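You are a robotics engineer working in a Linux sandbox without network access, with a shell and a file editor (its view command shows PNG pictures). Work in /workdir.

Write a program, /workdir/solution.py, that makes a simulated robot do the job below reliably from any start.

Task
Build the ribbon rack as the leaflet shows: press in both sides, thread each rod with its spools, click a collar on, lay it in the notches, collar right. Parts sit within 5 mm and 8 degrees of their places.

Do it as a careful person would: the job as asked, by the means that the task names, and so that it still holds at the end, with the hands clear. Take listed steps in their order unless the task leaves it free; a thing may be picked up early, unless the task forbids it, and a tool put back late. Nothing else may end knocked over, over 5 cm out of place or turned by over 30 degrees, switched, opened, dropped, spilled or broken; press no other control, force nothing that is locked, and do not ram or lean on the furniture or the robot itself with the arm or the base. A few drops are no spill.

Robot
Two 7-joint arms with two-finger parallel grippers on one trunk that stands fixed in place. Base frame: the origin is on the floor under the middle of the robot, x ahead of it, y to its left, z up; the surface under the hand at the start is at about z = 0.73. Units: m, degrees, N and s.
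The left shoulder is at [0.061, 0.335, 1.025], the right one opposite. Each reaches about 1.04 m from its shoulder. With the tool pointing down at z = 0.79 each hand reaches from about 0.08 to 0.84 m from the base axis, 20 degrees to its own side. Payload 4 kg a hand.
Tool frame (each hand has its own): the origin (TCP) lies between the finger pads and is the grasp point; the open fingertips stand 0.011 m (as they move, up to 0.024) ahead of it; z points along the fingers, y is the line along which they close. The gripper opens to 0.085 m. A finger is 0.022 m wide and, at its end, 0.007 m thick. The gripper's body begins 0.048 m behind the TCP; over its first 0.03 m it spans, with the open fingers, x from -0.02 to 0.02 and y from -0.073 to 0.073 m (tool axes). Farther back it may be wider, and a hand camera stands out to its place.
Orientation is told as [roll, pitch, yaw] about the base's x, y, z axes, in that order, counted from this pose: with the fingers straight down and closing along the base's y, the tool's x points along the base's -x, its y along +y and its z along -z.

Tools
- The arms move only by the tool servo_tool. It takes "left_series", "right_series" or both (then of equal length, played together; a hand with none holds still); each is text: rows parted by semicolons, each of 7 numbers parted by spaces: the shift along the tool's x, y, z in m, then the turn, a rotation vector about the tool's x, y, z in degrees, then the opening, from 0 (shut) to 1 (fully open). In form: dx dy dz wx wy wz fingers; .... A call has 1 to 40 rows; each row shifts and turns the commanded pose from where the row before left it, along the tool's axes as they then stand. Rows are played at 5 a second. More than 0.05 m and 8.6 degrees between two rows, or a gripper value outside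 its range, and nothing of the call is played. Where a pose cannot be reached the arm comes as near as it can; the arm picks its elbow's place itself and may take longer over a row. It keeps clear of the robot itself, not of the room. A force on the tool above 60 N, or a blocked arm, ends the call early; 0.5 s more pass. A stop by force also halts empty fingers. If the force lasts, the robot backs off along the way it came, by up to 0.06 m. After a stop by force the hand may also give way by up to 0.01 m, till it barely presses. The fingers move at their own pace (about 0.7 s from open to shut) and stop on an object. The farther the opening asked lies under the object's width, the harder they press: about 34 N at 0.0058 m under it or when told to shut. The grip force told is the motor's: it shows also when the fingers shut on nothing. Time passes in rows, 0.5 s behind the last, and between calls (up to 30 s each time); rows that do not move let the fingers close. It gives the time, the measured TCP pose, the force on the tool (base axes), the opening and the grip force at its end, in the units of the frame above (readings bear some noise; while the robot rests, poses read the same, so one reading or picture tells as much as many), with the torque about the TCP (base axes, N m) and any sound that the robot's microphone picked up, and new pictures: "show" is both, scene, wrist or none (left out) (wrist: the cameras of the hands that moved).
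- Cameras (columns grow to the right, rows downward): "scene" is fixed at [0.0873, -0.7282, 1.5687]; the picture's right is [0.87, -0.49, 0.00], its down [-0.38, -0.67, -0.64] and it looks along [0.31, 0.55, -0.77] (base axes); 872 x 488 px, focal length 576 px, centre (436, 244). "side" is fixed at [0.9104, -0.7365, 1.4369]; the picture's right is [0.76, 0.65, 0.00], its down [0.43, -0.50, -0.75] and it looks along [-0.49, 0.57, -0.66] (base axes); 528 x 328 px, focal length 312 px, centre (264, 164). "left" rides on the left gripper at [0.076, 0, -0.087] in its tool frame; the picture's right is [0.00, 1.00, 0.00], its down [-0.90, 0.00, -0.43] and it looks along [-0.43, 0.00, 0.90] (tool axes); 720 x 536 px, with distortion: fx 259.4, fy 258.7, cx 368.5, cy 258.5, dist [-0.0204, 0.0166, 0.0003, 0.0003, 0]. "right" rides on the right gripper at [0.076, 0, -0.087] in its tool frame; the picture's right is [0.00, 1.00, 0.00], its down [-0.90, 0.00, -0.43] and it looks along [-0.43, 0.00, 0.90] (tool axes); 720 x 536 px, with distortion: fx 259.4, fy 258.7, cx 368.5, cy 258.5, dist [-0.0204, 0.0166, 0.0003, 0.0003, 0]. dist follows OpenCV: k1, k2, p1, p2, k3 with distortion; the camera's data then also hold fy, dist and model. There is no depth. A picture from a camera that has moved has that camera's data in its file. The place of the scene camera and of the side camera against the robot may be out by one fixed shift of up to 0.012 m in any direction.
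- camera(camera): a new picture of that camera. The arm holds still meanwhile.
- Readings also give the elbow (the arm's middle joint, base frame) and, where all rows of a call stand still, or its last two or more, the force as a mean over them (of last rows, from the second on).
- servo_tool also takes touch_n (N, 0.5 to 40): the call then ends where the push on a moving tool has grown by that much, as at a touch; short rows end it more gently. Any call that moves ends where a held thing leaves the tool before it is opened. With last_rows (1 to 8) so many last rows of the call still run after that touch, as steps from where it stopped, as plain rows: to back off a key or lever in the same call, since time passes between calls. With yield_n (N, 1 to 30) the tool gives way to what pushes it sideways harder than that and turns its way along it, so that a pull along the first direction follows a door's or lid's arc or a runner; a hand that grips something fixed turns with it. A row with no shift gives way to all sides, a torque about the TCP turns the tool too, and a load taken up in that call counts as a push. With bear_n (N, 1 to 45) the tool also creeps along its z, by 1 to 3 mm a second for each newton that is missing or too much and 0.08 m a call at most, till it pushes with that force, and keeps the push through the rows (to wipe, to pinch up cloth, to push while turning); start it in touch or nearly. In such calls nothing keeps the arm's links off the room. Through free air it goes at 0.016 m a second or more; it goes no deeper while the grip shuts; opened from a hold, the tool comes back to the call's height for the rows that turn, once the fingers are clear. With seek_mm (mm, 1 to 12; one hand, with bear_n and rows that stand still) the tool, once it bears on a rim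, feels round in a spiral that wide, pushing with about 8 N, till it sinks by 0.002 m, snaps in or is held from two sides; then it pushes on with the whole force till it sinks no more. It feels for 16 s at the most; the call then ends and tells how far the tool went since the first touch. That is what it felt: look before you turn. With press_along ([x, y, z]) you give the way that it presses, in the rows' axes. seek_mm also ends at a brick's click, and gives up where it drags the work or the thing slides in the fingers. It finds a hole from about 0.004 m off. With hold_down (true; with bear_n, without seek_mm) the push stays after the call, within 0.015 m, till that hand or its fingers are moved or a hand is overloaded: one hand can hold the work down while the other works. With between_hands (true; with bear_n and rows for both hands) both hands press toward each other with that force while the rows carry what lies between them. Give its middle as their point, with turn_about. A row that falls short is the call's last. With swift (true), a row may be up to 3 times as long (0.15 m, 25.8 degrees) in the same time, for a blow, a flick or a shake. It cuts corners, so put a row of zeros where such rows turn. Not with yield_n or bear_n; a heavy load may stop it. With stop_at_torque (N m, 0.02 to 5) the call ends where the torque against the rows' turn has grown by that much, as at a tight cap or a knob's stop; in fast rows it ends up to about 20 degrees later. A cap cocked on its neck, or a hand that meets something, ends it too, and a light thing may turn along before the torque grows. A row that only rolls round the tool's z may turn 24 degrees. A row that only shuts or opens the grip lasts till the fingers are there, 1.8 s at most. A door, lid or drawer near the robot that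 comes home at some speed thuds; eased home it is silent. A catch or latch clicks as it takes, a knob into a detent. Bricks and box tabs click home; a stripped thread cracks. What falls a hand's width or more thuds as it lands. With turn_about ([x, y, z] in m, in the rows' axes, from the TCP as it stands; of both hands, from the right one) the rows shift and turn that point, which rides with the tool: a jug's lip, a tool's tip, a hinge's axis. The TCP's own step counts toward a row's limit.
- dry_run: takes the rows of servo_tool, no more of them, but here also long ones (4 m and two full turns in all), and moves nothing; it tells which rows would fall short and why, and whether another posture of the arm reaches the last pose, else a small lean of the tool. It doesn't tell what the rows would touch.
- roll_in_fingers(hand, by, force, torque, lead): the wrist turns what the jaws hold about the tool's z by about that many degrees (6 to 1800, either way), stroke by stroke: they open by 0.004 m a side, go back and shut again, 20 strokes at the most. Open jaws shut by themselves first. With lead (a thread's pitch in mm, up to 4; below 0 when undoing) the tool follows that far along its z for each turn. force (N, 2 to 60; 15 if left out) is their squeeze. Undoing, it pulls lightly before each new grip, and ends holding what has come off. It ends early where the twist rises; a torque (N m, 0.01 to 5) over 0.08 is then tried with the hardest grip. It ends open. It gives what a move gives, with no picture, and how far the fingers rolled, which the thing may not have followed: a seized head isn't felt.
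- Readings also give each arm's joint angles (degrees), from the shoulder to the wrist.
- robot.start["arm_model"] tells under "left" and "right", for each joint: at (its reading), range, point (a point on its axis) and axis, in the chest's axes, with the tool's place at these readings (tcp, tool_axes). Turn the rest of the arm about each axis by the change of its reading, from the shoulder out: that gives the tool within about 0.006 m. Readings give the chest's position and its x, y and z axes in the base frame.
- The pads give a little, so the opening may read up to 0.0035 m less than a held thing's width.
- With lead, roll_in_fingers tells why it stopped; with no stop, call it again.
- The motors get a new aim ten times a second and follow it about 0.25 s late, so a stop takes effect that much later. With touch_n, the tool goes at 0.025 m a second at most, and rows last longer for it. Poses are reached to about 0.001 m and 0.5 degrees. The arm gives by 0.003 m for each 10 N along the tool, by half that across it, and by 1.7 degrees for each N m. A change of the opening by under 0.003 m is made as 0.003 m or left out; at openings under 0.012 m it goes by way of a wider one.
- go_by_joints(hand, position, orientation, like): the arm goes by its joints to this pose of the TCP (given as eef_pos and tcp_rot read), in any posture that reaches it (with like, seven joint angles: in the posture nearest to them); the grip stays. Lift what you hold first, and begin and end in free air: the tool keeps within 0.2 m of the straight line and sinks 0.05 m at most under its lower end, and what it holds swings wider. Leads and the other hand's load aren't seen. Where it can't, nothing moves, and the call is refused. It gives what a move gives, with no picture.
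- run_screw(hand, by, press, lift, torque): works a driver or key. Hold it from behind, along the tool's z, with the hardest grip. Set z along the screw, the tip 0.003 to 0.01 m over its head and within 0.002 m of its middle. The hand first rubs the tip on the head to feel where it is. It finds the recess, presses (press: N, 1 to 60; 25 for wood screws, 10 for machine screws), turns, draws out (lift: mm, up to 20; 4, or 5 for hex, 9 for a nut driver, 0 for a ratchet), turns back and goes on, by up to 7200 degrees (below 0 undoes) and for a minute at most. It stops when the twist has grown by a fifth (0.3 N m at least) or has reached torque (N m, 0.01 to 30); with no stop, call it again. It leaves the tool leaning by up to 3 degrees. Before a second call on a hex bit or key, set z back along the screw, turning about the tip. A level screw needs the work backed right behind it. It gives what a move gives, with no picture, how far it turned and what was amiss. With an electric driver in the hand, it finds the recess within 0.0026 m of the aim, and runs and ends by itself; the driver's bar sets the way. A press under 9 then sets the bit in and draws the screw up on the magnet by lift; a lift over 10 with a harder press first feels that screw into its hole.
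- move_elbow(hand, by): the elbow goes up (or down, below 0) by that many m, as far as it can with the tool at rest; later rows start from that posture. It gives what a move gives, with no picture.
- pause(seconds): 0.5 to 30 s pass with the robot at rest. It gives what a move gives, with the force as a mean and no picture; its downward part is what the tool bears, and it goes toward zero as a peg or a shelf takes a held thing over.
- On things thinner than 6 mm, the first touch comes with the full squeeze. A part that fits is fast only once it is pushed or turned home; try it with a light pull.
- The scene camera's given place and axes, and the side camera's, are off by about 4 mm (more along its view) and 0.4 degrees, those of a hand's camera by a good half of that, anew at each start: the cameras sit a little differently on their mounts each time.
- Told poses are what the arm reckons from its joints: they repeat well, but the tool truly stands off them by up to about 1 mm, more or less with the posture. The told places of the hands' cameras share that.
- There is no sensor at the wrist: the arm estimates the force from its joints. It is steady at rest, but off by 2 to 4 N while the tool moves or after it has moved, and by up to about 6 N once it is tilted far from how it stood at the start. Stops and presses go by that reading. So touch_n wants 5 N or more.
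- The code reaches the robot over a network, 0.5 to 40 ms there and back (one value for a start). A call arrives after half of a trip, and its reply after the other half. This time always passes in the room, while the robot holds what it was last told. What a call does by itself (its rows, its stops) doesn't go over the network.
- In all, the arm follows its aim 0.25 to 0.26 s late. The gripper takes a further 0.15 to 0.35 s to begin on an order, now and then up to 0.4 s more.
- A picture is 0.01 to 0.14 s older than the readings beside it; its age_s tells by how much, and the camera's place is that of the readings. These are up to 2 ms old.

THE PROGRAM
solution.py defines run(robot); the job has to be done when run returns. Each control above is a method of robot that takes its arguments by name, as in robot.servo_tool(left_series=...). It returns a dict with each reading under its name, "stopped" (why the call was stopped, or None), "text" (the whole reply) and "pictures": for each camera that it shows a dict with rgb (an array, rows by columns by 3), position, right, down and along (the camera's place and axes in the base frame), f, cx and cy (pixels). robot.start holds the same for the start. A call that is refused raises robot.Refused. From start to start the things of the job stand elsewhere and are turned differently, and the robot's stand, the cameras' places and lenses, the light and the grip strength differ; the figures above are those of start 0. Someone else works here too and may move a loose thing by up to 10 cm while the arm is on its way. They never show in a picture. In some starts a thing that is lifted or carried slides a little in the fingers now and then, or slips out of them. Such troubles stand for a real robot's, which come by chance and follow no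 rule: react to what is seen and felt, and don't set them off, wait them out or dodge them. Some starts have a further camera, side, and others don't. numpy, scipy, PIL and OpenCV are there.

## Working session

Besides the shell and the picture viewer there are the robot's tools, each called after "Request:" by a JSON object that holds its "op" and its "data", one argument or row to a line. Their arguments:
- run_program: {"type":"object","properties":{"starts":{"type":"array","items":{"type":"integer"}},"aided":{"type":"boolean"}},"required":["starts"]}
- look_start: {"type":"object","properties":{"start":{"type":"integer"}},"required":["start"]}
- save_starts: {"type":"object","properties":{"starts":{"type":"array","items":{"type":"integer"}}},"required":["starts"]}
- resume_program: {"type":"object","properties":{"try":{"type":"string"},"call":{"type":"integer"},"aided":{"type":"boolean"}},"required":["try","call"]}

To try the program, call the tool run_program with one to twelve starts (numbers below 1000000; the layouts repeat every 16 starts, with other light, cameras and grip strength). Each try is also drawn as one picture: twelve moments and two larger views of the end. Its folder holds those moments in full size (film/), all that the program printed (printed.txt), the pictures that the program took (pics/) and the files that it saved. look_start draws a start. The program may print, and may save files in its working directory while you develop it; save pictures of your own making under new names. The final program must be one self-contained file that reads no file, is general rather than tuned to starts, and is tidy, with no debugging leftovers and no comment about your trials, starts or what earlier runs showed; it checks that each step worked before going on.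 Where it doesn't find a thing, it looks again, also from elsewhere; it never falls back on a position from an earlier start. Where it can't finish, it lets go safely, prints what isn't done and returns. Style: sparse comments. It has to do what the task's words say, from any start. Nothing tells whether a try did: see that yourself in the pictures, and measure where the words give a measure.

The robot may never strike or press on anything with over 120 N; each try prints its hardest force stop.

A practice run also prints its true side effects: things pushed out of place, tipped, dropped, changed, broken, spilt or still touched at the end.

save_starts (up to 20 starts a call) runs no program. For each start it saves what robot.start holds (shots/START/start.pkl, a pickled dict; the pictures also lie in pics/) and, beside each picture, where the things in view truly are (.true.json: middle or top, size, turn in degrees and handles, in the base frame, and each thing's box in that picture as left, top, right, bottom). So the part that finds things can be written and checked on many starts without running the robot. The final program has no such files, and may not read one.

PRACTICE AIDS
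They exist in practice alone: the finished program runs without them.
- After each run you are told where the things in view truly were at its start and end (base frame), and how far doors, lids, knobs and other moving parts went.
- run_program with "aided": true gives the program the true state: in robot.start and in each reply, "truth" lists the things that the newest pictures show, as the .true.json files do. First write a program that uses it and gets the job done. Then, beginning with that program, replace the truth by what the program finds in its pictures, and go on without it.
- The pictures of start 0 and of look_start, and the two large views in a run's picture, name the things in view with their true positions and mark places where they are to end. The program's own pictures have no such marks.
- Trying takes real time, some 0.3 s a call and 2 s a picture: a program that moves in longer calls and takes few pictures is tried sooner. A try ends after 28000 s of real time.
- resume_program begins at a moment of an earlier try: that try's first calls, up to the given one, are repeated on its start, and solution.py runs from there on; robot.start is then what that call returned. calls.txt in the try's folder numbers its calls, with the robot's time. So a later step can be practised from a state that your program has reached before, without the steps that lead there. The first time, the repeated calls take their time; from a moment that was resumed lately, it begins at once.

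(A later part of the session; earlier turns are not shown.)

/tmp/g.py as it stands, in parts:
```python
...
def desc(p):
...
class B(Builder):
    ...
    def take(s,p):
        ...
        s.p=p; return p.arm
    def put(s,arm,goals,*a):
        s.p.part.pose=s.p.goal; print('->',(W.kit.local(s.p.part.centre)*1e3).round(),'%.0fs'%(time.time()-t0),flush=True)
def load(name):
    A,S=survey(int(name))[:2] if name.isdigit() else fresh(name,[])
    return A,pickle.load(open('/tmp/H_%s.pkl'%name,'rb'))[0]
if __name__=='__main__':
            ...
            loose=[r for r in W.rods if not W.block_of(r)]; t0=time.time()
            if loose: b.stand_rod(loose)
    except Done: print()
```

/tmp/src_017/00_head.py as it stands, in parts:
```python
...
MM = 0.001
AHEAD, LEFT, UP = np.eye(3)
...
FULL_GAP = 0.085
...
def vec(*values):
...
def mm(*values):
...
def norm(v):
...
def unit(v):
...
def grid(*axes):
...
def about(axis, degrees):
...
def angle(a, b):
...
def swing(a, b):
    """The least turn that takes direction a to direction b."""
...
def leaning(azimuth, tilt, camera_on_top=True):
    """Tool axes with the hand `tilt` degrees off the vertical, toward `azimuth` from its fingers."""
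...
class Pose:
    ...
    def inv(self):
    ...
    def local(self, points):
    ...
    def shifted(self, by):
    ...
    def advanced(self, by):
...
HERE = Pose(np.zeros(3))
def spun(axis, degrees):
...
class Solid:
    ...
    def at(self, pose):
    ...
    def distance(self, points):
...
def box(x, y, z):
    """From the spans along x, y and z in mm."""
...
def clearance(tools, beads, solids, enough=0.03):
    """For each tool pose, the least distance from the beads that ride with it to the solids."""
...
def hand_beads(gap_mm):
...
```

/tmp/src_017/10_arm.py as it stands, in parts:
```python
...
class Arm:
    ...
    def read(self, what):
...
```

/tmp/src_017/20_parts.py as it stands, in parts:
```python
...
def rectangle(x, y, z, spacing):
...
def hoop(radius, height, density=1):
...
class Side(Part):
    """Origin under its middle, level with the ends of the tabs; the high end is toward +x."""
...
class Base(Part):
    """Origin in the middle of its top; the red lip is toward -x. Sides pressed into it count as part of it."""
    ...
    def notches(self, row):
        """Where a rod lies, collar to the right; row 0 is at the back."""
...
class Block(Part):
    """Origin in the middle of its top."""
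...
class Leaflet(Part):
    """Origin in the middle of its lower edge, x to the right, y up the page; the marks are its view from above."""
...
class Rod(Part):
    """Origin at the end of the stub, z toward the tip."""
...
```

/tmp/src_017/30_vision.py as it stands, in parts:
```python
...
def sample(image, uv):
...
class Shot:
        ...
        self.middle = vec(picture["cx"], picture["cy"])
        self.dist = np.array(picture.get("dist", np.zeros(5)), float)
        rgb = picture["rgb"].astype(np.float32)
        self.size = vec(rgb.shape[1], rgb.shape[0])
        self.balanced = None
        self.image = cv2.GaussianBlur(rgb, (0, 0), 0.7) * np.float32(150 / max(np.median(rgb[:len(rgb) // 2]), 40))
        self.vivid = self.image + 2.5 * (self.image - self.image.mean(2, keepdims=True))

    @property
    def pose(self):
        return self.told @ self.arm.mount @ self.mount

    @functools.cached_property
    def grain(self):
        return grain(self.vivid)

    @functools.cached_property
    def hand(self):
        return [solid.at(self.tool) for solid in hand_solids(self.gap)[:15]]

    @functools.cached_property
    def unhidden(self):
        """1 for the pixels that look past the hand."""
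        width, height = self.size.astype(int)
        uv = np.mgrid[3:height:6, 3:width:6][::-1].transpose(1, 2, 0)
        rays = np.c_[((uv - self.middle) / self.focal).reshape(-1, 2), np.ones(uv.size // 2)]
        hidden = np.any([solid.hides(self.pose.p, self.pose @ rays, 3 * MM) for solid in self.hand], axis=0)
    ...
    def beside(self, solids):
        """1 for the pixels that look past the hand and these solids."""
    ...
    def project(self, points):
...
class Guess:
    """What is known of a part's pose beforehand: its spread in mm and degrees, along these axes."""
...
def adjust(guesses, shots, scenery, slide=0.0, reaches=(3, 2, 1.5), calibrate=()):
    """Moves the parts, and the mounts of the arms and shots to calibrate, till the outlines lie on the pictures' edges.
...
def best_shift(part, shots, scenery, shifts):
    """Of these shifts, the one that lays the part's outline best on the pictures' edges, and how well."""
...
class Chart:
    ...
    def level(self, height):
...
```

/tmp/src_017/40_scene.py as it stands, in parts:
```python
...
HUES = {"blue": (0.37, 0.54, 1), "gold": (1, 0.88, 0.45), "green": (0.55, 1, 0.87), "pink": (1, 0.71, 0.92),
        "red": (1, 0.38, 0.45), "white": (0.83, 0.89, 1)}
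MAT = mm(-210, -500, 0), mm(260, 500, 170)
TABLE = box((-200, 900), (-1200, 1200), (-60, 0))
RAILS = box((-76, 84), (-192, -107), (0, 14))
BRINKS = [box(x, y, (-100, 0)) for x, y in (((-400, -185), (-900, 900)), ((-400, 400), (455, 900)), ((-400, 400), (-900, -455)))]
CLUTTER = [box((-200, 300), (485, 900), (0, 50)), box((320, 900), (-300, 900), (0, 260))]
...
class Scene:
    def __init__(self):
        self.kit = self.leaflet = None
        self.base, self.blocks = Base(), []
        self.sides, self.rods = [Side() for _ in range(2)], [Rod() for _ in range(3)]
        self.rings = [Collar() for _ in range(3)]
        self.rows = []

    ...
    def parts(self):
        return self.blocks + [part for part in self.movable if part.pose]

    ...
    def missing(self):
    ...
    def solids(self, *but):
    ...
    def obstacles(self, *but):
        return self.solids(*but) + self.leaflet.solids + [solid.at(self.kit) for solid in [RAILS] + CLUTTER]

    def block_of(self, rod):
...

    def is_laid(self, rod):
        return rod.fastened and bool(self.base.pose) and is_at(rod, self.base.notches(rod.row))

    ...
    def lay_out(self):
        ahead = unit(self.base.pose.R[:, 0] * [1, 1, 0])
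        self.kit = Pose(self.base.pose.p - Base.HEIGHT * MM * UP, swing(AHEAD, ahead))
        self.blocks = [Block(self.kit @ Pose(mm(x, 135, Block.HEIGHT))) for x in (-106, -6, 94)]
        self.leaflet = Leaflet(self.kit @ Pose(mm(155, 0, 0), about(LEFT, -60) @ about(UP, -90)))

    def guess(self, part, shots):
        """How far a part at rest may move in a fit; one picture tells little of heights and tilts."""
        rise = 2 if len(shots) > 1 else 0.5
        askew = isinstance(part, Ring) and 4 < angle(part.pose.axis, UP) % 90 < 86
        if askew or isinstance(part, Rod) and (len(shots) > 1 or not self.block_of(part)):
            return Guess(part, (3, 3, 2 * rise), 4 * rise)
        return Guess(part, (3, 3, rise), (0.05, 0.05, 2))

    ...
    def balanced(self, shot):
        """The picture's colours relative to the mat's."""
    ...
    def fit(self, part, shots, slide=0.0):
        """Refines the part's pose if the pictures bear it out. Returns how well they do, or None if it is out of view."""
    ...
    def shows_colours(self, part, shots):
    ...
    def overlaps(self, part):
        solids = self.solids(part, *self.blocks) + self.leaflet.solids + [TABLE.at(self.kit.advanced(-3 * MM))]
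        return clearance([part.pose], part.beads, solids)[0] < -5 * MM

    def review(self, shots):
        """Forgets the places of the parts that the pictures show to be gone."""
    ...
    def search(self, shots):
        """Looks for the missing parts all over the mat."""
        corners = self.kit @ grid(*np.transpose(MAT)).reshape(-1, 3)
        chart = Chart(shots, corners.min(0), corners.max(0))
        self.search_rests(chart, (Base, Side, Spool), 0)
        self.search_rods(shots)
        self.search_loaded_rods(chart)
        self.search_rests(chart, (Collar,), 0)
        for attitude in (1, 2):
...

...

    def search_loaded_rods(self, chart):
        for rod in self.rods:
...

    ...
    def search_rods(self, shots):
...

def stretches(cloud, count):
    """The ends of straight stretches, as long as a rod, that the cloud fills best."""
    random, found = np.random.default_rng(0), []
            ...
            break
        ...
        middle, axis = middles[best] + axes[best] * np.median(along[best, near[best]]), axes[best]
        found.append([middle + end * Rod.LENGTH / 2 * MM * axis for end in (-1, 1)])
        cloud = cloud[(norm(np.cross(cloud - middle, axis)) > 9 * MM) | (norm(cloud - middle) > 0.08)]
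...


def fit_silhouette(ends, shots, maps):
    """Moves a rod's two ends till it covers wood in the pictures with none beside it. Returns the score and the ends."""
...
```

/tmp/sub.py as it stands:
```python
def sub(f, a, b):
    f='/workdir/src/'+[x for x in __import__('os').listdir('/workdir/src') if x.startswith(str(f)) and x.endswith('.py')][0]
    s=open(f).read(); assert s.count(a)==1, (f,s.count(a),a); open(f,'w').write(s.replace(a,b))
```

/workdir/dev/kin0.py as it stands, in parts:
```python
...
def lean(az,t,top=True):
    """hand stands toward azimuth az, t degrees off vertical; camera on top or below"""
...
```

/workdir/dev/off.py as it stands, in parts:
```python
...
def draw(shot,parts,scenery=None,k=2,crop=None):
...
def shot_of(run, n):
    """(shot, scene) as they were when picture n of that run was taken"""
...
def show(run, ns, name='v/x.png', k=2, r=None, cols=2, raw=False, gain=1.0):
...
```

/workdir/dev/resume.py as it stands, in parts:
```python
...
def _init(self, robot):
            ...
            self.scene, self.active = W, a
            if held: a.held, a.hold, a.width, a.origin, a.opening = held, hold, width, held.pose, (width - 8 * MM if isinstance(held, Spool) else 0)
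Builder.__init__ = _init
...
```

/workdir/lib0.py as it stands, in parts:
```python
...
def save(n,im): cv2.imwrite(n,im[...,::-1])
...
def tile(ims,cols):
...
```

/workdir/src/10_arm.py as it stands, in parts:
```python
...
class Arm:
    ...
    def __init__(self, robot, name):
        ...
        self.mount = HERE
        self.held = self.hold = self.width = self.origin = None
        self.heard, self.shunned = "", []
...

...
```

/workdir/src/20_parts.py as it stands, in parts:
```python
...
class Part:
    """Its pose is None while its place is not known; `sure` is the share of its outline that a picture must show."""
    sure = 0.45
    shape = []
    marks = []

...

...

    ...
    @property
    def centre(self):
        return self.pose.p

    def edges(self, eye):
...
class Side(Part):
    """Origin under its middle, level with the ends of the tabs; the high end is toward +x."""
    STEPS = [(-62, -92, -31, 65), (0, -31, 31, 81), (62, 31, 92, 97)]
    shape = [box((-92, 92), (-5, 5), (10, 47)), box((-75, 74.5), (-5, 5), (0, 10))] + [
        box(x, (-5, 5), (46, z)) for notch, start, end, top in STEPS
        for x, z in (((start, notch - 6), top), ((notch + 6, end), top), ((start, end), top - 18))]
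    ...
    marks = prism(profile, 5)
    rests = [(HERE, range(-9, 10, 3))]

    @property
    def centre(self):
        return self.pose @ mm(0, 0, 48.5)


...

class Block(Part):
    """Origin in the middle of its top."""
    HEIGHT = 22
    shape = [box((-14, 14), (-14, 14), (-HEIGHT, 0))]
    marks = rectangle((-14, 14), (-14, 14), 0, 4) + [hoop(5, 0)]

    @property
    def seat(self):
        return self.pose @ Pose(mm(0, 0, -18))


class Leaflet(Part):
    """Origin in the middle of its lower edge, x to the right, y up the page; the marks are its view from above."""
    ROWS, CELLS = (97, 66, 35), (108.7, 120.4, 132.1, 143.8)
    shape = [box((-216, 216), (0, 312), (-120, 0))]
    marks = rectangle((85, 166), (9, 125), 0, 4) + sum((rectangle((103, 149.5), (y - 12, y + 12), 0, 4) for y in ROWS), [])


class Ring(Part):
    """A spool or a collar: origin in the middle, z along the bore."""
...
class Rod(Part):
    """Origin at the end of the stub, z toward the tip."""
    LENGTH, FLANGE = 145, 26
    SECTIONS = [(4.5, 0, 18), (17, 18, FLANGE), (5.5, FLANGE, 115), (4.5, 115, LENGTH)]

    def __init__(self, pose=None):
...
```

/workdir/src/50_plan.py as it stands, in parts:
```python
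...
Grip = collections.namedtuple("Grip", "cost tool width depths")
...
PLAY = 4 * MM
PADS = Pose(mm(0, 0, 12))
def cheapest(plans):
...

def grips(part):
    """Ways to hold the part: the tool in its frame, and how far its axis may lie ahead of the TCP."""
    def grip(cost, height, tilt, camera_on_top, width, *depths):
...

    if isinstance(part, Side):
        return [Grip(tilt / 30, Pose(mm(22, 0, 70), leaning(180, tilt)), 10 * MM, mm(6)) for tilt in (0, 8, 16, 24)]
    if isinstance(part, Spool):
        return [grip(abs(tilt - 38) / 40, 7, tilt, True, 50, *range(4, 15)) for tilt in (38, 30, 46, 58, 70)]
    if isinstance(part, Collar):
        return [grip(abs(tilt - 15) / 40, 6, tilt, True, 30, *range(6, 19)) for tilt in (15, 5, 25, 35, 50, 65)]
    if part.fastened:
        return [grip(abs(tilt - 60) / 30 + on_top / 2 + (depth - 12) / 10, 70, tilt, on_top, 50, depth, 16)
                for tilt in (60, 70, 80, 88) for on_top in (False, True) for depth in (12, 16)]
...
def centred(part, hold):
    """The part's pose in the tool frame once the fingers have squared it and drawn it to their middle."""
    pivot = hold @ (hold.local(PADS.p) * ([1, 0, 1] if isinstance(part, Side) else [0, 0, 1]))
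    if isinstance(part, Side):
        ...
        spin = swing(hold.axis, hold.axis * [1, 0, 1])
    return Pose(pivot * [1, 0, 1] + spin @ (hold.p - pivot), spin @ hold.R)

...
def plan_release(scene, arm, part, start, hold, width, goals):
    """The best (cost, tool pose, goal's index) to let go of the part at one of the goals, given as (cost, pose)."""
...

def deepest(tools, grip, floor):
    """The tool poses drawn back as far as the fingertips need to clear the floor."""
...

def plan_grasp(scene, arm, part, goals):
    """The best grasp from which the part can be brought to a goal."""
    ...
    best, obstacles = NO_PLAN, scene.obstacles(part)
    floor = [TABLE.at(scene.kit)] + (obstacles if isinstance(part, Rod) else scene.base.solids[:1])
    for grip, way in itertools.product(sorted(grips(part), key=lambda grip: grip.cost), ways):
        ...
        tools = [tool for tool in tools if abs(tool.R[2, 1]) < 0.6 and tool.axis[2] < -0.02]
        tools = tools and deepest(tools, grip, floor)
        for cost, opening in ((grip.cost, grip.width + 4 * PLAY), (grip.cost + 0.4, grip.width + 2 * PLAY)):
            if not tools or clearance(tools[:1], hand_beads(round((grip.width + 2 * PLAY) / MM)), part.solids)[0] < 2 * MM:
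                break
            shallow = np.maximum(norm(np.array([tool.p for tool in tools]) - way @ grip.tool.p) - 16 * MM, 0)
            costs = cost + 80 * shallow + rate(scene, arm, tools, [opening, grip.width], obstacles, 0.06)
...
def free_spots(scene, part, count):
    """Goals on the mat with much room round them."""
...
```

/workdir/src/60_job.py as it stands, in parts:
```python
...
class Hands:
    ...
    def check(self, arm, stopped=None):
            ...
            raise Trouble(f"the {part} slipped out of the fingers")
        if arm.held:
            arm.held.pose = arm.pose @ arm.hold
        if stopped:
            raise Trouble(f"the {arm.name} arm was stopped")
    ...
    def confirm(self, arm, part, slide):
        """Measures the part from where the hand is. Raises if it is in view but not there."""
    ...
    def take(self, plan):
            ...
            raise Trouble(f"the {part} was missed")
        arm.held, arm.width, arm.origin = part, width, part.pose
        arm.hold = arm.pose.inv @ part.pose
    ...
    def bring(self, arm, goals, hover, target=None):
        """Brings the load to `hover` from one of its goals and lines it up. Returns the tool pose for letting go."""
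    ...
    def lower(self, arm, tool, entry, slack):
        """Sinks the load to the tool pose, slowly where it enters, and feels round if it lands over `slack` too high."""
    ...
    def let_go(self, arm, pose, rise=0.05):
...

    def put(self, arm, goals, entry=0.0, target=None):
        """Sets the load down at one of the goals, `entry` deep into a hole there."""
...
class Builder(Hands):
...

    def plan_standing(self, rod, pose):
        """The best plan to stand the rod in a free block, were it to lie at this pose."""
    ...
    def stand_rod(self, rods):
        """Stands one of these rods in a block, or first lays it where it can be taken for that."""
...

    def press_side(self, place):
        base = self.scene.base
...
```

```bash
cd /workdir && export OMP_NUM_THREADS=1 OPENBLAS_NUM_THREADS=1 && cp -r src /tmp/src_019 && cat > /tmp/e.py <<'E'
exec(open('/tmp/sub.py').read())
def between(f,a,b):
    import glob
    s=open(glob.glob('/workdir/src/%s*.py'%f)[0]).read(); i=s.index(a); return s[i:s.index(b,i)] if b else s[i:]
# ---- parts
sub(20,'''    """Origin under its middle, level with the ends of the tabs; the high end is toward +x."""
''','''    """Origin under its middle, level with the ends of the tabs; the high end is toward +x."""
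    HIGH_STEP = 61.5
''')
sub(20,'''    shape = [box((-92, 92), (-5, 5), (10, 47)), box((-75, 74.5), (-5, 5), (0, 10))] + [
''','''    shape = [box((-92, 92), (-5, 5), (10, 47))] + [box(x, (-5, 5), (0, 10)) for x in ((-75, -47), (25, 74.5))] + [
''')
sub(20,'''    rests = [(HERE, range(-9, 10, 3))]

    @property
    def centre(self):
        return self.pose @ mm(0, 0, 48.5)
''','''    CENTRE = mm(0, 0, 48.5)
    probes = [((notch + x, 0, z), "wood", 1) for notch, _, _, top in STEPS for x in (-26, -12, 12, 26)
              for z in (14, 40, top - 20, top - 4)] + [((x, 0, 4), "wood", 1) for x in (-71, -51, 29, 50, 70)]

    @property
    def upright(self):
        return angle(self.pose.axis, UP) < 15

    @property
    def rests(self):
        """On its tabs or, if it has fallen over, on the face that is down."""
        if not self.pose or self.upright:
            return [(HERE, range(-9, 10, 3))]
        face = np.sign(self.pose.R[2, 1])
        return [(Pose(mm(0, 48.5 * face, 5), about(AHEAD, 90 * face)), range(0, 360, 30))]
''')
sub(20,'''    sure = 0.45
    shape = []
''','''    CENTRE = mm(0, 0, 0)
    sure = 0.45
    shape = []
''')
sub(20,'''    def centre(self):
        return self.pose.p
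''','''    def centre(self):
        return self.pose @ self.CENTRE
''')
sub(20,between(20,'class Block(Part):','class Leaflet'),'''class Block(Part):
    """Holds a rod upright. Origin in the middle of its top."""
    HEIGHT, DEPTH = 22, 18
    shape = [box((-14, 14), (-14, 14), (-HEIGHT, 0))]
    marks = rectangle((-14, 14), (-14, 14), 0, 4) + [hoop(5, 0)]

    @property
    def seat(self):
        return self.pose @ Pose(mm(0, 0, -self.DEPTH))


class Rails(Block):
    """Two strips that hold a side upright."""
    HEIGHT = DEPTH = 9
    shape = [box((-69, 69), (-13, 13), (-HEIGHT, 0))]
    marks = [edge for y in (-9.4, 9.4) for edge in rectangle((-69, 69), (y - 3.7, y + 3.7), 0, 6)]


''')
sub(20,'''    @property
    def centre(self):
        return self.pose @ mm(0, 0, self.LENGTH / 2)

''','''    @property
    def probes(self):
        """With x toward the eye: the spools' colours, or wood with none beside it."""
        if self.rings:
            return [(about(UP, around) @ vec(ring.RADIUS, 0, self.level(i) + along), ring.colour, 1)
                    for i, ring in enumerate(self.rings[:4]) for around in (-60, 0, 60) for along in (5, 17)]
        marks = [(0, z, 1) for z in range(3, 145, 10)] + [(-13, 22, 1.5), (13, 22, 1.5), (0, 152, -2), (0, -7, -0.5)]
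        marks += [(y, z, -0.8) for z in range(50, 145, 22) for y in (-9, 9)]
        return [((0, y, z), "wood", weight) for y, z, weight in marks]

''')
sub(20,'''    LENGTH, FLANGE = 145, 26
''','''    LENGTH, FLANGE = 145, 26
    CENTRE = mm(0, 0, LENGTH / 2)
''')
sub(20,'''    """Its pose is None while its place is not known; `sure` is the share of its outline that a picture must show."""''',
'''    """Its pose is None while its place is not known; `sure` is the share of its outline that a picture must show.
    Probes are (point in mm, colour, weight): that colour shows there or, with a weight below 0, does not."""''')
# ---- scene
sub(40,'RAILS = box((-76, 84), (-192, -107), (0, 14))\n','')
sub(40,'self.base, self.blocks = Base(), []','self.base, self.blocks, self.rails = Base(), [], []')
sub(40,'return self.blocks + [part for part in self.movable if part.pose]','return self.holders + [part for part in self.movable if part.pose]')
sub(40,'''    @property
    def movable(self):''','''    @property
    def holders(self):
        return self.blocks + self.rails

    @property
    def movable(self):''')
sub(40,'for solid in [RAILS] + CLUTTER]','for solid in CLUTTER]')
sub(40,'''    def is_laid(self, rod):''','''    def free_holders(self, part):
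        """The blocks or rails in which the part could stand."""
        others = self.solids(part, *self.holders)
        return [holder for holder in {Rod: self.blocks, Side: self.rails}.get(type(part), [])
                if clearance([holder.seat.advanced(0.02)], part.beads, others)[0] > 2 * MM]

    def is_laid(self, rod):''')
sub(40,'''        self.leaflet = Leaflet(''','''        self.rails = [Rails(self.kit @ Pose(mm(3.75, y, Rails.HEIGHT))) for y in (-125, -175)]
        self.leaflet = Leaflet(''')
sub(40,'''        if askew or isinstance(part, Rod) and (len(shots) > 1 or not self.block_of(part)):''',
'''        askew |= isinstance(part, Side) and angle(part.pose.axis, UP) > 2
        if askew or isinstance(part, Rod) and (len(shots) > 1 or not self.block_of(part)):''')
sub(40,'solids = self.solids(part, *self.blocks) + self.leaflet.solids','solids = self.solids(part, *self.holders) + self.leaflet.solids')
sub(40,'''        self.search_rods(shots)
        self.search_loaded_rods(chart)
''','''        self.search_sides(shots)
        self.search_bare_rods(shots)
        self.search_loaded_rods(shots)
''')
sub(40,between(40,'    def search_loaded_rods(self, chart):',None),'''    def likeness(self, shot, colour):
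        """How much each pixel looks like bare wood, or like ribbon of that colour."""
        rgb = np.maximum(self.balanced(shot), 0.05)
        if colour == "wood":
            red, green, blue = np.log(rgb).transpose(2, 0, 1)
            warm, ruddy = red - blue, red - green
            margins = ((warm + 0.22 * np.clip(red, -0.2, 0.7) - 0.09) / 0.07, (0.12 + 0.3 * warm - ruddy) / 0.05,
                       (ruddy + 0.07) / 0.04)
        else:
            brightness = rgb.max(2)
            off = {name: norm(rgb / brightness[..., None] - hue) for name, hue in HUES.items()}
            margins = ((0.3 - off[colour]) / 0.1, off[colour] == np.min(list(off.values()), axis=0),
                       (brightness - (1.1 if colour == "white" else 0.25)) / 0.1)
        return np.float32(np.prod(np.clip(margins, 0, 1), axis=0))

    def cloud(self, shots, colours, slim=False):
        """Points of space that show these colours from all sides and belong to no known part."""
        points = self.kit @ grid(*(np.arange(a + 3 * MM, b, 4 * MM) for a, b in zip(*MAT))).reshape(-1, 3)
        hits, views = np.zeros((2, len(points)))
        for shot in shots:
            likeness = np.max([self.likeness(shot, colour) for colour in colours], axis=0)
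            broad = cv2.dilate(np.float32(cv2.blur(np.float32(likeness > 0.1), (71, 71)) > 0.72), np.ones((51, 51)))
            uv = shot.project(points)
            seen = sample(shot.unhidden * (1 - slim * broad * (likeness > 0.1)), uv)
            hits, views = hits + seen * sample(likeness, uv), views + seen
            points, hits, views = (a[views - hits < 1.5] for a in (points, hits, views))
        points = points[(views > 2.5) & (hits > 0.78 * views)]
        for solid in self.obstacles() + [TABLE.at(self.kit)]:
            points = points[solid.distance(points) > 2 * MM]
        return points[self.leaflet.solids[0].distance(points) > 12 * MM]

    def silhouette(self, part, shots):
        """Leaves out of account the known things that have the part's colours."""
        if isinstance(part, Rod) and part.rings:
            alike = [solid for other in self.rings + self.rods for solid in other.solids]
        else:
            alike = [solid for other in self.holders + self.sides + self.rods for solid in other.solids]
            alike += self.base.solids[len(Base.BOARD):]
        return Silhouette(part, shots, self.likeness, [shot.beside(alike) for shot in shots])

    def search_sides(self, shots):
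        """Finds sides however they lie or lean."""
        for side in self.sides:
            if not side.pose:
                silhouette = self.silhouette(side, shots)
                poses = silhouette.fits(silhouette.scatter(self.cloud(shots, ["wood"])))[:3]
                flips = [Pose(Side.CENTRE) @ spun(axis, 180) @ Pose(-Side.CENTRE) for axis in np.eye(3)]
                self.settle(side, silhouette.fits(poses + [pose @ flip for pose in poses for flip in flips])[:5], shots)

    def search_bare_rods(self, shots):
        wanted = [rod for rod in self.rods if not rod.pose and not rod.rings]
        if not wanted:
            return
        poses = [block.seat for block in self.blocks]
        for middle, axis in stretches(self.cloud(shots, ["wood"], slim=True), 16):
            poses += [Pose(middle, swing(UP, way * axis)) @ Pose(-Rod.CENTRE) for way in (1, -1)]
        for _ in range(len(wanted) + 1):
            poses = self.silhouette(wanted[0], shots).fits(poses)
            if any(self.settle(wanted[0], [pose], shots) for pose in poses[:10]):
                wanted.pop(0)
            if not wanted:
                return

    def search_loaded_rods(self, shots):
        for rod in self.rods:
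            if rod.pose or not rod.rings:
                continue
            usual = [block.seat for block in self.blocks] + [self.base.notches(row) for row in range(3) if self.base.pose]
            if not self.settle(rod, usual, shots):
                silhouette = self.silhouette(rod, shots)
                cloud = self.cloud(shots, {ring.colour for ring in rod.rings} - {"white", "black"} or {"white"})
                self.settle(rod, silhouette.fits(silhouette.scatter(cloud))[:5], shots)

    def settle(self, part, poses, shots):
        """Gives the part the best pose near one of these, if the pictures bear one out."""
        fits = [(part.sure, None)]
        for pose, reach in itertools.product(poses, (0, 22) if isinstance(part, Rod) else [0]):
            part.pose = pose
            adjust([Guess(part, 4, 4)], shots, self.parts, 0, (5, 3))
            slides = np.arange(-reach, reach + 1)[:, None] * MM * part.pose.axis
            part.pose = part.pose.shifted(best_shift(part, shots, self.parts, slides)[1])
            support = self.fit(part, shots) or 0
            if support >= part.sure and not self.overlaps(part) and self.shows_colours(part, shots):
                fits.append((support, part.pose))
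        part.pose = max(fits, key=lambda fit: fit[0])[1]
        return part.pose
''')
s=open('/tmp/src_019/40_scene.py').read()
st=s[s.index('def stretches'):s.index('def fit_silhouette')].replace('"""The ends of straight stretches, as long as a rod, that the cloud fills best."""','"""The middles and directions of straight stretches, as long as a rod, that the cloud fills best."""').replace('found.append([middle + end * Rod.LENGTH / 2 * MM * axis for end in (-1, 1)])','found.append((middle, axis))')
open('/workdir/src/30_vision.py','a').write('''

class Silhouette:
    """Rates poses of a part by the colours that its probes fall on in several pictures."""

    def __init__(self, part, shots, likeness, masks):
        points, colours, weights = zip(*part.probes)
        names = sorted(set(colours))
        self.part, self.shots, self.random = part, shots, np.random.default_rng(0)
        self.points, self.weights = mm(*points) - part.CENTRE, np.array(weights)
        self.layers = [names.index(colour) for colour in colours]
        self.maps = [np.dstack([cv2.GaussianBlur(likeness(shot, name), (0, 0), 1.5) for name in names] + [mask])
                     for shot, mask in zip(shots, masks)]

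    def rate(self, centres, axes):
        total, count = 0, 10
        for shot, image in zip(self.shots, self.maps):
            if isinstance(self.part, Rod):
                sideways = unit(np.cross(axes[..., 2], shot.pose.p - centres))
                axes = np.stack([np.cross(sideways, axes[..., 2]), sideways, axes[..., 2]], -1)
            values = sample(image, shot.project(centres[:, None] + self.points @ axes.transpose(0, 2, 1)))
            likeness, seen = values[:, np.arange(len(self.points)), self.layers], values[..., -1]
            total = total + ((likeness - (self.weights < 0)) * seen) @ self.weights
            count = count + seen @ np.abs(self.weights)
        return total / count

    def scatter(self, cloud):
        """The best of many random poses about the cloud's points, no two of them alike."""
        if not len(cloud):
            return []
        centres = self.random.choice(cloud, 12000) + self.random.normal(size=(12000, 3)) * 8 * MM
        axes = Rotation.from_quat(self.random.normal(size=(12000, 4))).as_matrix()
        scores, poses = self.rate(centres, axes), []
        for _ in range(16):
            best = scores.argmax()
            poses.append(Pose(centres[best], axes[best]) @ Pose(-self.part.CENTRE))
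            scores -= (norm(centres - centres[best]) < 0.03) & (angle(axes[..., 2], axes[best, :, 2]) < 30)
        return poses

    def climb(self, pose):
        """The best score and pose that random steps from this pose lead to."""
        centre, R = pose @ self.part.CENTRE, pose.R
        for spread in mm(12, 9, 6, 4, 3, 2, 1.5, 1):
            steps = spread * self.random.normal(size=(3, 150, 3)) * self.random.random((3, 150, 1)) * (np.arange(150) > 0)[:, None]
            centres = centre + steps[0] + 3 * steps[1, :, :1] * R[:, 2] * isinstance(self.part, Rod)
            axes = Rotation.from_rotvec(steps[2] / 0.08).as_matrix() @ R
            scores = self.rate(centres, axes)
            centre, R = centres[scores.argmax()], axes[scores.argmax()]
        return scores.max(), Pose(centre, R) @ Pose(-self.part.CENTRE)

    def fits(self, poses):
        """The good poses to be found from these, the best first."""
        return [pose for score, pose in sorted(map(self.climb, poses), key=lambda fit: -fit[0]) if score > 0.6]


'''+st.rstrip()+'\n')
# ---- plan
sub(50,'''        return [Grip(tilt / 30, Pose(mm(22, 0, 70), leaning(180, tilt)), 10 * MM, mm(6)) for tilt in (0, 8, 16, 24)]
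''','''        return face_grips() if part.upright else edge_grips()
''')
sub(50,'''def grips(part):''','''def face_grips():
    return [Grip(tilt / 30 + reverse, Pose(mm(22, 0, 70), leaning(180, tilt, not reverse)), 10 * MM, mm(6))
            for tilt in (0, 8, 16, 24) for reverse in (False, True)]


def edge_grips():
    """For a fallen side: across its high step, to stand it up; or from top to bottom, just to move it."""
    found = []
    for face, on_top in itertools.product((90, 270), (False, True)):
        found += [Grip(abs(tilt - 45) / 50, Pose(mm(Side.HIGH_STEP, 0, z), leaning(face, tilt, on_top)), 61 * MM, mm(*range(12, 24)))
                  for tilt, z in ((45, 87), (45, 90), (30, 86), (30, 89), (60, 90), (60, 93), (72, 94))]
        found += [Grip(cost, Pose(mm(x, 0, (top + 10) / 2), leaning(face, 90, on_top) @ about(UP, 90)), (top - 10) * MM, mm(*range(10, 22)))
                  for cost, x, top in ((0.3, -18, 81), (1, -89, 65))]
    return found


def grips(part):''')
sub(50,between(50,'    pivot = hold @ (hold.local(PADS.p) * ([1, 0, 1]','    return Pose(pivot'),'''    if isinstance(part, Side):
        across = np.abs(hold.R[1]).argmax()
        pivot = hold.local(PADS.p)
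        pivot[across] = (Side.HIGH_STEP * MM, 0, (45.5 if pivot[0] > -0.05 else 37.5) * MM)[across]
        pivot, spin = hold @ pivot, swing(hold.R[:, across], LEFT * np.sign(hold.R[1, across]))
    else:
        pivot, spin = hold @ (hold.local(PADS.p) * UP), swing(hold.axis, hold.axis * [1, 0, 1])
''')
sub(50,between(50,'def deepest','def plan_grasp'),'''def deepest(tools, grip, floor, part):
    """The tool poses drawn back as far as the hand needs to clear the floor and the rest of the part."""
    beads = hand_beads(round(grip.width / MM))
    poses = [tool.advanced(-depth) for tool in tools for depth in grip.depths]
    fits = clearance(poses, beads[beads[:, 2] > 12 * MM], floor, 3 * MM).reshape(len(tools), -1) > 1.5 * MM
    fits &= clearance(poses[:len(grip.depths)], hand_beads(round((grip.width + 2 * PLAY) / MM)), part.solids) > 2 * MM
    return [tool.advanced(-grip.depths[fit.argmax()]) for tool, fit in zip(tools, fits) if fit.any()]


''')
sub(50,'(obstacles if isinstance(part, Rod) else scene.base.solids[:1])','(scene.base.solids[:1] if isinstance(part, Ring) else obstacles)')
sub(50,'tools and deepest(tools, grip, floor)','tools and deepest(tools, grip, floor, part)')
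sub(50,'''            if not tools or clearance(tools[:1], hand_beads(round((grip.width + 2 * PLAY) / MM)), part.solids)[0] < 2 * MM:
                break
''','''            if not tools:
                break
            opening = min(opening, FULL_GAP)
''')
# ---- job
sub(60,'arm.held, arm.width, arm.origin = part, width, part.pose','arm.held, arm.width = part, width')
sub(10,'self.held = self.hold = self.width = self.origin = None','self.held = self.hold = self.width = None')
sub(60,between(60,'    def put(self, arm, goals','        if arm.held:\n            with contextlib.suppress(Trouble):\n                spot'),'''    def put(self, arm, spots):
        """Sets the load down at one of the spots."""
        part = arm.held
        self.lower(arm, self.bring(arm, lambda: spots, lambda tool: 0.018 * UP), 0, 8 * MM)
        self.let_go(arm, min((spot for _, spot in spots), key=lambda spot: norm(spot.p - part.pose.p)))
        self.confirm(arm, part, 4 * MM)

    def insert(self, arm, holder):
        """Stands the load in a block or between rails."""
        part, depth = arm.held, holder.DEPTH * MM
        tool = self.bring(arm, lambda: [(0, holder.seat)], lambda tool: (depth + 0.018) * UP, holder)
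        self.lower(arm, tool, depth, 0.6 * depth)
        self.let_go(arm, holder.seat)
        self.confirm(arm, part, 4 * MM)

    def put_away(self, arm):
        """Frees the hand: stands its load in a holder, or else lays it on the mat."""
        part = arm.held
        for holder in sorted(self.scene.free_holders(part), key=lambda holder: norm(holder.pose.p - arm.pose.p))[:1]:
            with contextlib.suppress(Trouble):
                self.insert(arm, holder)
        if arm.held:
            with contextlib.suppress(Trouble):
                self.put(arm, free_spots(self.scene, part, 4))
''')
sub(60,between(60,'    def plan_standing','    def press_side'),'''    def plan_standing(self, part, pose):
        """The best plan to stand the part in a free holder, were it to lie at this pose."""
        true_pose, part.pose = part.pose, pose
        plan = self.plan(part, [(norm(holder.pose.p - pose.p), holder.seat) for holder in self.scene.free_holders(part)])
        part.pose = true_pose
        return plan

    def stand(self, parts):
        """Stands one of these rods or sides in a holder, or first lays it where it can be taken for that."""
        scene, plans = self.scene, []
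        for part in parts:
            plan = self.plan_standing(part, part.pose)
            if plan.cost > 2.8:
                spots = [(cost + self.plan_standing(part, pose).cost / 2, pose) for cost, pose in free_spots(scene, part, 6)]
                plan = cheapest([plan, self.plan(part, spots)])
            pinned = clearance([part.pose.shifted(8 * MM * UP)], part.beads, scene.solids(part))[0] < -2 * MM
            plans.append(plan._replace(cost=plan.cost + 1.5 * pinned))
        plan = cheapest(plans)
        arm = self.take(plan)
        if angle(plan.goal.axis, UP) < 5:
            self.insert(arm, min(scene.holders, key=lambda holder: norm(holder.seat.p - plan.goal.p)))
        else:
            self.put(arm, [(0, plan.goal)])

''')
sub(60,'''        if loose:
            return self.put_away(self.holder) if self.holder else self.stand_rod(loose)
''','''        loose += [side for side in scene.sides if not side.upright or self.holder and self.holder.width > 20 * MM]
        if loose:
            return self.put_away(self.holder) if self.holder else self.stand(loose)
''')
E
python3 /tmp/e.py && sed -i 's/a.held, a.hold, a.width, a.origin, a.opening = held, hold, width, held.pose, /a.held, a.hold, a.width, a.opening = held, hold, width, /' dev/resume.py && ./mk.sh && cat > /tmp/r.py <<'E'
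exec(open('/tmp/g.py').read().split("if __name__")[0])
def again(run,ns):
    S=[]
    for n in ns:
        s,W=shot_of(run,n); S.append(s)
    if not hasattr(W,'rails'): W.rails=[Rails(W.kit@Pose(mm(3.75,y,9))) for y in (-125,-175)]
    return S,W,_ARMS[sorted(glob.glob('/workdir/runs/%s' % run))[-1]]
if __name__=='__main__':
    run,n0=sys.argv[1],int(sys.argv[2])
    S,W,A=again(run,range(n0,n0+8)); miss=W.missing; print(*miss)
    t0=time.time(); W.review(S); miss=W.missing; W.search(S); print('%.1fs'%(time.time()-t0))
    for p in miss: print(p, p.pose and (W.kit.local(p.centre)*1e3, p.pose.axis, p.pose.R[:,0], W.fit(p,S)))
    save('/workdir/v/x.png',tile([draw(s,[p for p in miss if p.pose],W.parts,k=1) for s in S[1::2]],2))
E
python3 /tmp/r.py 017_start59 14
```

```text
2104 solution.py
side
7.3s
side None
```

```bash
cd /workdir && export OMP_NUM_THREADS=1 OPENBLAS_NUM_THREADS=1 && cat > /tmp/a.py <<'E'
exec(open('/tmp/r.py').read().split("if __name__=='__main__':\n    run")[0])
S,W,A=again('017_start59',range(14,22)); W.review(S); side=W.missing[0]
t0=time.time(); c=W.cloud(S,['wood']); print(len(c),time.time()-t0); k=W.kit.local(c)*1e3; print(np.percentile(k,[0,5,50,95,100],axis=0))
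sil=W.silhouette(side,S); t0=time.time(); P=sil.scatter(c); print(time.time()-t0)
for sc,p in sorted(map(sil.climb,P),key=lambda f:-f[0]): print('%.2f'%sc,W.kit.local(p@Side.CENTRE)*1e3,p.axis,p.R[:,0])
E
python3 /tmp/a.py
```

```text
31049 1.0213313102722168
[[-207. -497.    3.]
 [-103. -225.    7.]
 [  13. -117.   39.]
 [ 101.  451.  103.]
 [ 257.  499.  167.]]
0.3564279079437256
0.93 [14.35 34.12 11.08] [ 0.17 -0.47 -0.87] [0.96 0.28 0.04]
0.93 [ 4.75 38.89 20.31] [0.07 0.58 0.81] [ 0.98  0.1  -0.16]
0.91 [15.13 32.93 17.25] [-0.4  -0.5  -0.77] [-0.9   0.08  0.42]
0.91 [ 8.6  39.4  25.84] [-0.06  0.5   0.86] [ 0.98  0.2  -0.05]
0.90 [21.53 31.84 17.1 ] [0.46 0.66 0.6 ] [ 0.84 -0.1  -0.54]
0.90 [-114.78  458.37    2.41] [ 0.04 -0.68  0.73] [-1.   -0.01  0.04]
0.89 [245.94 493.95  59.95] [-0.   -0.96 -0.3 ] [-0.59 -0.24  0.77]
0.89 [ 9.82 34.55 15.01] [-0.16  0.53  0.83] [-0.97 -0.22 -0.04]
0.88 [20.55 31.45 14.71] [-0.55 -0.61 -0.57] [ 0.79 -0.16 -0.59]
0.88 [20.96 32.19 17.92] [-0.55 -0.62 -0.56] [ 0.78 -0.15 -0.6 ]
0.88 [-122.33  475.32  -13.52] [ 0.22  0.64 -0.74] [ 0.97 -0.18  0.13]
0.88 [-121.05  473.23   18.68] [-0.34  0.78 -0.53] [-0.87 -0.05  0.48]
0.87 [34.56 40.65 25.48] [0.64 0.68 0.36] [-0.68  0.3   0.67]
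0.86 [-113.37  467.48   16.7 ] [ 0.37 -0.76  0.53] [-0.88 -0.1   0.47]
0.86 [37.17 35.3  26.3 ] [-0.83 -0.56  0.04] [-0.32  0.54  0.78]
0.85 [  75.09 -477.56  -16.3 ] [-0.77 -0.38 -0.51] [-0.63  0.33  0.7 ]
```

```bash
cd /workdir && export OMP_NUM_THREADS=1 OPENBLAS_NUM_THREADS=1 && cat > /tmp/sub.py <<'E'
import glob as _g
def _p(f): return _g.glob('/workdir/src/%02d*.py'%int(f))[0]
def sub(f, a, b):
    s=open(_p(f)).read(); assert s.count(a)==1, (f,s.count(a),a); open(_p(f),'w').write(s.replace(a,b))
def between(f,a,b):
    s=open(_p(f)).read(); i=s.index(a); return s[i:s.index(b,i)] if b else s[i:]
E
cat > /tmp/e.py <<'E'
exec(open('/tmp/sub.py').read())
sub(20,between(20,'    probes = [((notch + x','\n    @property\n    def upright'),'''    probes = [((notch + x, 0, z), "wood", weight) for notch, _, _, top in STEPS for x in (-23, 0, 23)
              for z, weight in ((16, 1), (38, 1), (top - 6 - 18 * (x == 0), 1), (top + 10, -1), (-10, -1))]
    probes += [((x, 0, z), "wood", -1) for x, z in ((-102, 20), (-102, 55), (102, 20), (102, 55), (102, 90))]
''')
sub(30,'''            likeness, seen = values[:, np.arange(len(self.points)), self.layers], values[..., -1]
''','''            likeness, seen = values[:, np.arange(len(self.points)), self.layers], values[..., -1]
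            if isinstance(self.part, Side):
                seen = seen * np.sum(axes[..., 1] * unit(shot.pose.p - centres), -1)[:, None] ** 2
''')
sub(40,between(40,'    def cloud(self','        points = points[(views > 2.5)'),'''    def cloud(self, shots, colours, masks):
        """Points of space that show these colours from all sides, where the masks are 1, and belong to no known part."""
        points = self.kit @ grid(*(np.arange(a + 3 * MM, b, 4 * MM) for a, b in zip(*MAT))).reshape(-1, 3)
        hits, views = np.zeros((2, len(points)))
        for shot, mask in zip(shots, masks):
            likeness = np.max([self.likeness(shot, colour) for colour in colours], axis=0)
            uv = shot.project(points)
            hit, seen = sample(likeness, uv), sample(mask, uv)
            hits, views = hits + seen * hit, views + seen
            points, hits, views = (a[views - hits < 1.5] for a in (points, hits, views))
''')
sub(40,between(40,'    def silhouette(self','                flips = '),'''    def silhouette(self, part, shots):
        """Leaves out of account the known things that have the part's colours."""
        if isinstance(part, Rod) and part.rings:
            alike = [solid for other in self.rings + self.rods for solid in other.solids]
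        else:
            alike = [solid for other in self.holders + self.sides + self.rods for solid in other.solids]
            alike += self.base.solids[len(Base.BOARD):]
        return Silhouette(part, shots, self.likeness, [shot.beside(alike) for shot in shots])

    def without_tabletop(self, shot, width):
        """1 for the pixels that show neither the hand nor a stretch of wood so many pixels wide."""
        wood = self.likeness(shot, "wood") > 0.1
        broad = cv2.dilate(np.float32(cv2.blur(np.float32(wood), (width, width)) > 0.72), np.ones((51, 51)))
        return shot.unhidden * (1 - broad * wood)

    def search_sides(self, shots):
        """Finds sides however they lie or lean."""
        for side in self.sides:
            if not side.pose:
                silhouette = self.silhouette(side, shots)
                cloud = self.cloud(shots, ["wood"], silhouette.masks)
                poses = silhouette.fits(silhouette.scatter(cloud[norm(cloud - self.kit.p) < 0.36]))[:3]
''')
sub(40,'def without_tabletop(self, shot, width):','def slim_things(self, shot):')
sub(40,'nor a stretch of wood so many pixels wide','nor a broad stretch of wood')
sub(40,'(width, width)','(71, 71)')
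sub(40,'stretches(self.cloud(shots, ["wood"], slim=True), 16)','stretches(self.cloud(shots, ["wood"], map(self.slim_things, shots)), 16)')
sub(40,'''                cloud = self.cloud(shots, {ring.colour for ring in rod.rings} - {"white", "black"} or {"white"})
''','''                colours = {ring.colour for ring in rod.rings} - {"white", "black"} or {"white"}
                cloud = self.cloud(shots, colours, silhouette.masks)
''')
sub(30,'self.part, self.shots, self.random = part, shots, np.random.default_rng(0)','self.part, self.shots, self.masks, self.random = part, shots, masks, np.random.default_rng(0)')
E
python3 /tmp/e.py; sed -i "s/c=W.cloud(S,\['wood'\]);/sil=W.silhouette(side,S); c=W.cloud(S,['wood'],sil.masks); c=c[norm(c-W.kit.p)<.36];/" /tmp/a.py; python3 /tmp/a.py; python3 /tmp/r.py 017_start59 14
```

```text
8944 0.9822795391082764
[[-207. -345.    3.]
 [-191.  -25.   23.]
 [  17.   39.   39.]
 [  89.  231.   83.]
 [ 193.  355.  167.]]
0.3763918876647949
0.94 [ 6.93 33.64 23.42] [-0.04  1.    0.  ] [1.   0.04 0.03]
0.87 [ 5.97 22.43 24.79] [ 0.22 -0.98 -0.  ] [0.98 0.22 0.02]
0.84 [10.97 24.94 29.07] [ 0.26 -0.85  0.45] [0.93 0.34 0.12]
0.84 [ 8.29 29.05 36.47] [ 0.24 -0.86  0.45] [0.96 0.28 0.01]
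0.83 [17.41 26.29 36.43] [ 0.17 -0.88  0.44] [ 0.98  0.17 -0.04]
0.82 [24.08 25.14 33.9 ] [ 0.23 -0.96  0.15] [ 0.96  0.19 -0.21]
0.81 [ 7.31 26.42 36.9 ] [-0.03  0.88  0.47] [-1.   -0.01 -0.06]
0.80 [ 7.28 32.03 19.6 ] [ 0.17  0.73 -0.66] [0.87 0.21 0.45]
0.80 [ 6.18 30.18 45.53] [ 0.23 -0.74  0.63] [-0.95 -0.32 -0.03]
0.80 [11.38 30.08 48.91] [ 0.3  -0.75  0.59] [-0.95 -0.3   0.11]
0.80 [ 4.75 21.83 23.35] [ 0.18 -0.97 -0.17] [-0.98 -0.17 -0.08]
0.78 [33.18 42.45 28.3 ] [ 0.09  0.99 -0.07] [ 0.97 -0.1  -0.22]
0.78 [ 3.79 43.69 22.76] [-0.26  0.88 -0.39] [-0.93 -0.33 -0.12]
0.78 [ 2.72 44.12 24.52] [-0.25  0.88 -0.41] [-0.94 -0.32 -0.12]
0.76 [42.71 25.16 31.44] [ 0.29 -0.92  0.25] [-0.95 -0.27  0.12]
0.74 [47.2  37.58 19.51] [-0.42  0.88 -0.22] [-0.89 -0.36  0.27]
side
9.8s
side (array([ 6.7 , 32.38, 22.93]), array([-0.02,  1.  , -0.01]), array([1.  , 0.02, 0.  ]), np.float64(0.7006159696370283))
```

```bash
cd /workdir && export OMP_NUM_THREADS=1 OPENBLAS_NUM_THREADS=1 && cat > /tmp/a.py <<'E'
exec(open('/tmp/r.py').read().split("if __name__=='__main__':\n    run")[0])
S,W,A=again('017_start59',range(14,22)); W.review(S); side=W.missing[0]; W.search_sides(S)
pickle.dump(W,open('/tmp/W59.pkl','wb'))
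ob=W.obstacles(side); floor=[TABLE.at(W.kit)]+ob
for g in grips(side):
    t=side.pose@g.tool
    if t.axis[2]>-.02: continue
    ts=deepest([t],g,floor,side)
    print(att(t),'w%d'%(g.width*1e3),g.tool.p*1e3,end=' ')
    if ts:
        print('d%.0f'%(norm(ts[0].p-t.p)*1e3),end=' ')
        for a in A.values():
            print(a.name,rate(W,a,ts,[g.width+8*MM,g.width],ob,.06),'%.2f'%plan_release(W,a,side,ts[0],ts[0].inv@side.pose,g.width,[(0,h.seat) for h in W.free_holders(side)])[0],end=' ')
    print()
E
python3 /tmp/a.py
```

```text
91/45+ w61 [61.5  0.  87. ] d21 left [inf] inf right [inf] 0.26 
91/45+ w61 [61.5  0.  90. ] d21 left [inf] inf right [inf] 0.21 
91/60+ w61 [61.5  0.  86. ] 
91/60+ w61 [61.5  0.  89. ] d23 left [inf] inf right [inf] 0.20 
91/30+ w61 [61.5  0.  90. ] d19 left [inf] inf right [inf] 0.94 
91/30+ w61 [61.5  0.  93. ] d17 left [inf] inf right [inf] 0.61 
91/18+ w61 [61.5  0.  94. ] d16 left [inf] inf right [inf] inf 
99/0- w71 [-18.    0.   45.5] d13 left [1.69] inf right [2.03] inf 
99/0- w55 [-89.    0.   37.5] d19 left [1.52] inf right [1.84] inf 
91/45- w61 [61.5  0.  87. ] d21 left [inf] inf right [inf] 0.26 
91/45- w61 [61.5  0.  90. ] d21 left [inf] inf right [inf] 0.21 
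91/60- w61 [61.5  0.  86. ] 
91/60- w61 [61.5  0.  89. ] d23 left [inf] inf right [inf] 0.20 
91/30- w61 [61.5  0.  90. ] d19 left [inf] inf right [inf] 1.00 
91/30- w61 [61.5  0.  93. ] d17 left [inf] inf right [inf] 0.67 
91/18- w61 [61.5  0.  94. ] d16 left [inf] inf right [inf] inf 
99/0+ w71 [-18.    0.   45.5] d13 left [1.54] inf right [1.54] inf 
99/0+ w55 [-89.    0.   37.5] d19 left [1.45] inf right [1.45] inf 
```

```bash
cd /workdir && export OMP_NUM_THREADS=1 OPENBLAS_NUM_THREADS=1 && python3 - <<'E'
s=open('/tmp/g.py').read()
s=s.replace("""    def put(s,arm,goals,*a):
        s.p.part.pose=s.p.goal; print('->',(W.kit.local(s.p.part.centre)*1e3).round(),'%.0fs'%(time.time()-t0),flush=True)
""","""    def put(s,arm,goals,*a):
        s.p.part.pose=s.p.goal; print('->',(W.kit.local(s.p.part.centre)*1e3).round(),s.p.goal.axis.round(1),'%.0fs'%(time.time()-t0),flush=True)
    insert=put
""").replace("b.stand_rod(","b.stand(").replace("    return A,pickle.load(open('/tmp/H_%s.pkl'%name,'rb'))[0]","""    W=pickle.load(open('/tmp/H_%s.pkl'%name,'rb'))[0]
    if not hasattr(W,'rails'): W.rails=[Rails(W.kit@Pose(mm(3.75,y,9))) for y in (-125,-175)]
    return A,W""")
open('/tmp/g.py','w').write(s)
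E
cat > /tmp/a.py <<'E'
exec(open('/tmp/r.py').read().split("if __name__=='__main__':\n    run")[0])
S,W,A=again('017_start59',range(14,22)); W=pickle.load(open('/tmp/W59.pkl','rb')); b=B(A,W)
side=[s for s in W.sides if not s.upright][0]
for c,p in free_spots(W,side,6): print('%.2f'%c,W.kit.local(p@Side.CENTRE)*1e3,p.axis,desc(b.plan_standing(side,p)))
for k in range(4):
    t0=time.time()
    if not side.upright: b.stand([side])
E
python3 /tmp/a.py
```

```text
0.46 [115. 365.   5.] [0.5  0.87 0.  ] NONE
0.47 [-125. -175.    5.] [ 1. -0.  0.] NONE
0.49 [115. 365.   5.] [-0. -1.  0.] r 2.8 269/30+ h329 d52 t120 o77
0.52 [-125. -115.    5.] [ 1. -0.  0.] NONE
0.53 [-140.  -55.    5.] [ 1. -0.  0.] NONE
0.53 [-125. -175.    5.] [-1.  0.  0.] NONE
   take  NONE Traceback (most recent call last):
  File "/tmp/a.py", line 7, in <module>
    if not side.upright: b.stand([side])
                         ~~~~~~~^^^^^^^^
  File "/workdir/src/60_job.py", line 310, in stand
    arm = self.take(plan)
  File "<string>", line 12, in take
Done
```

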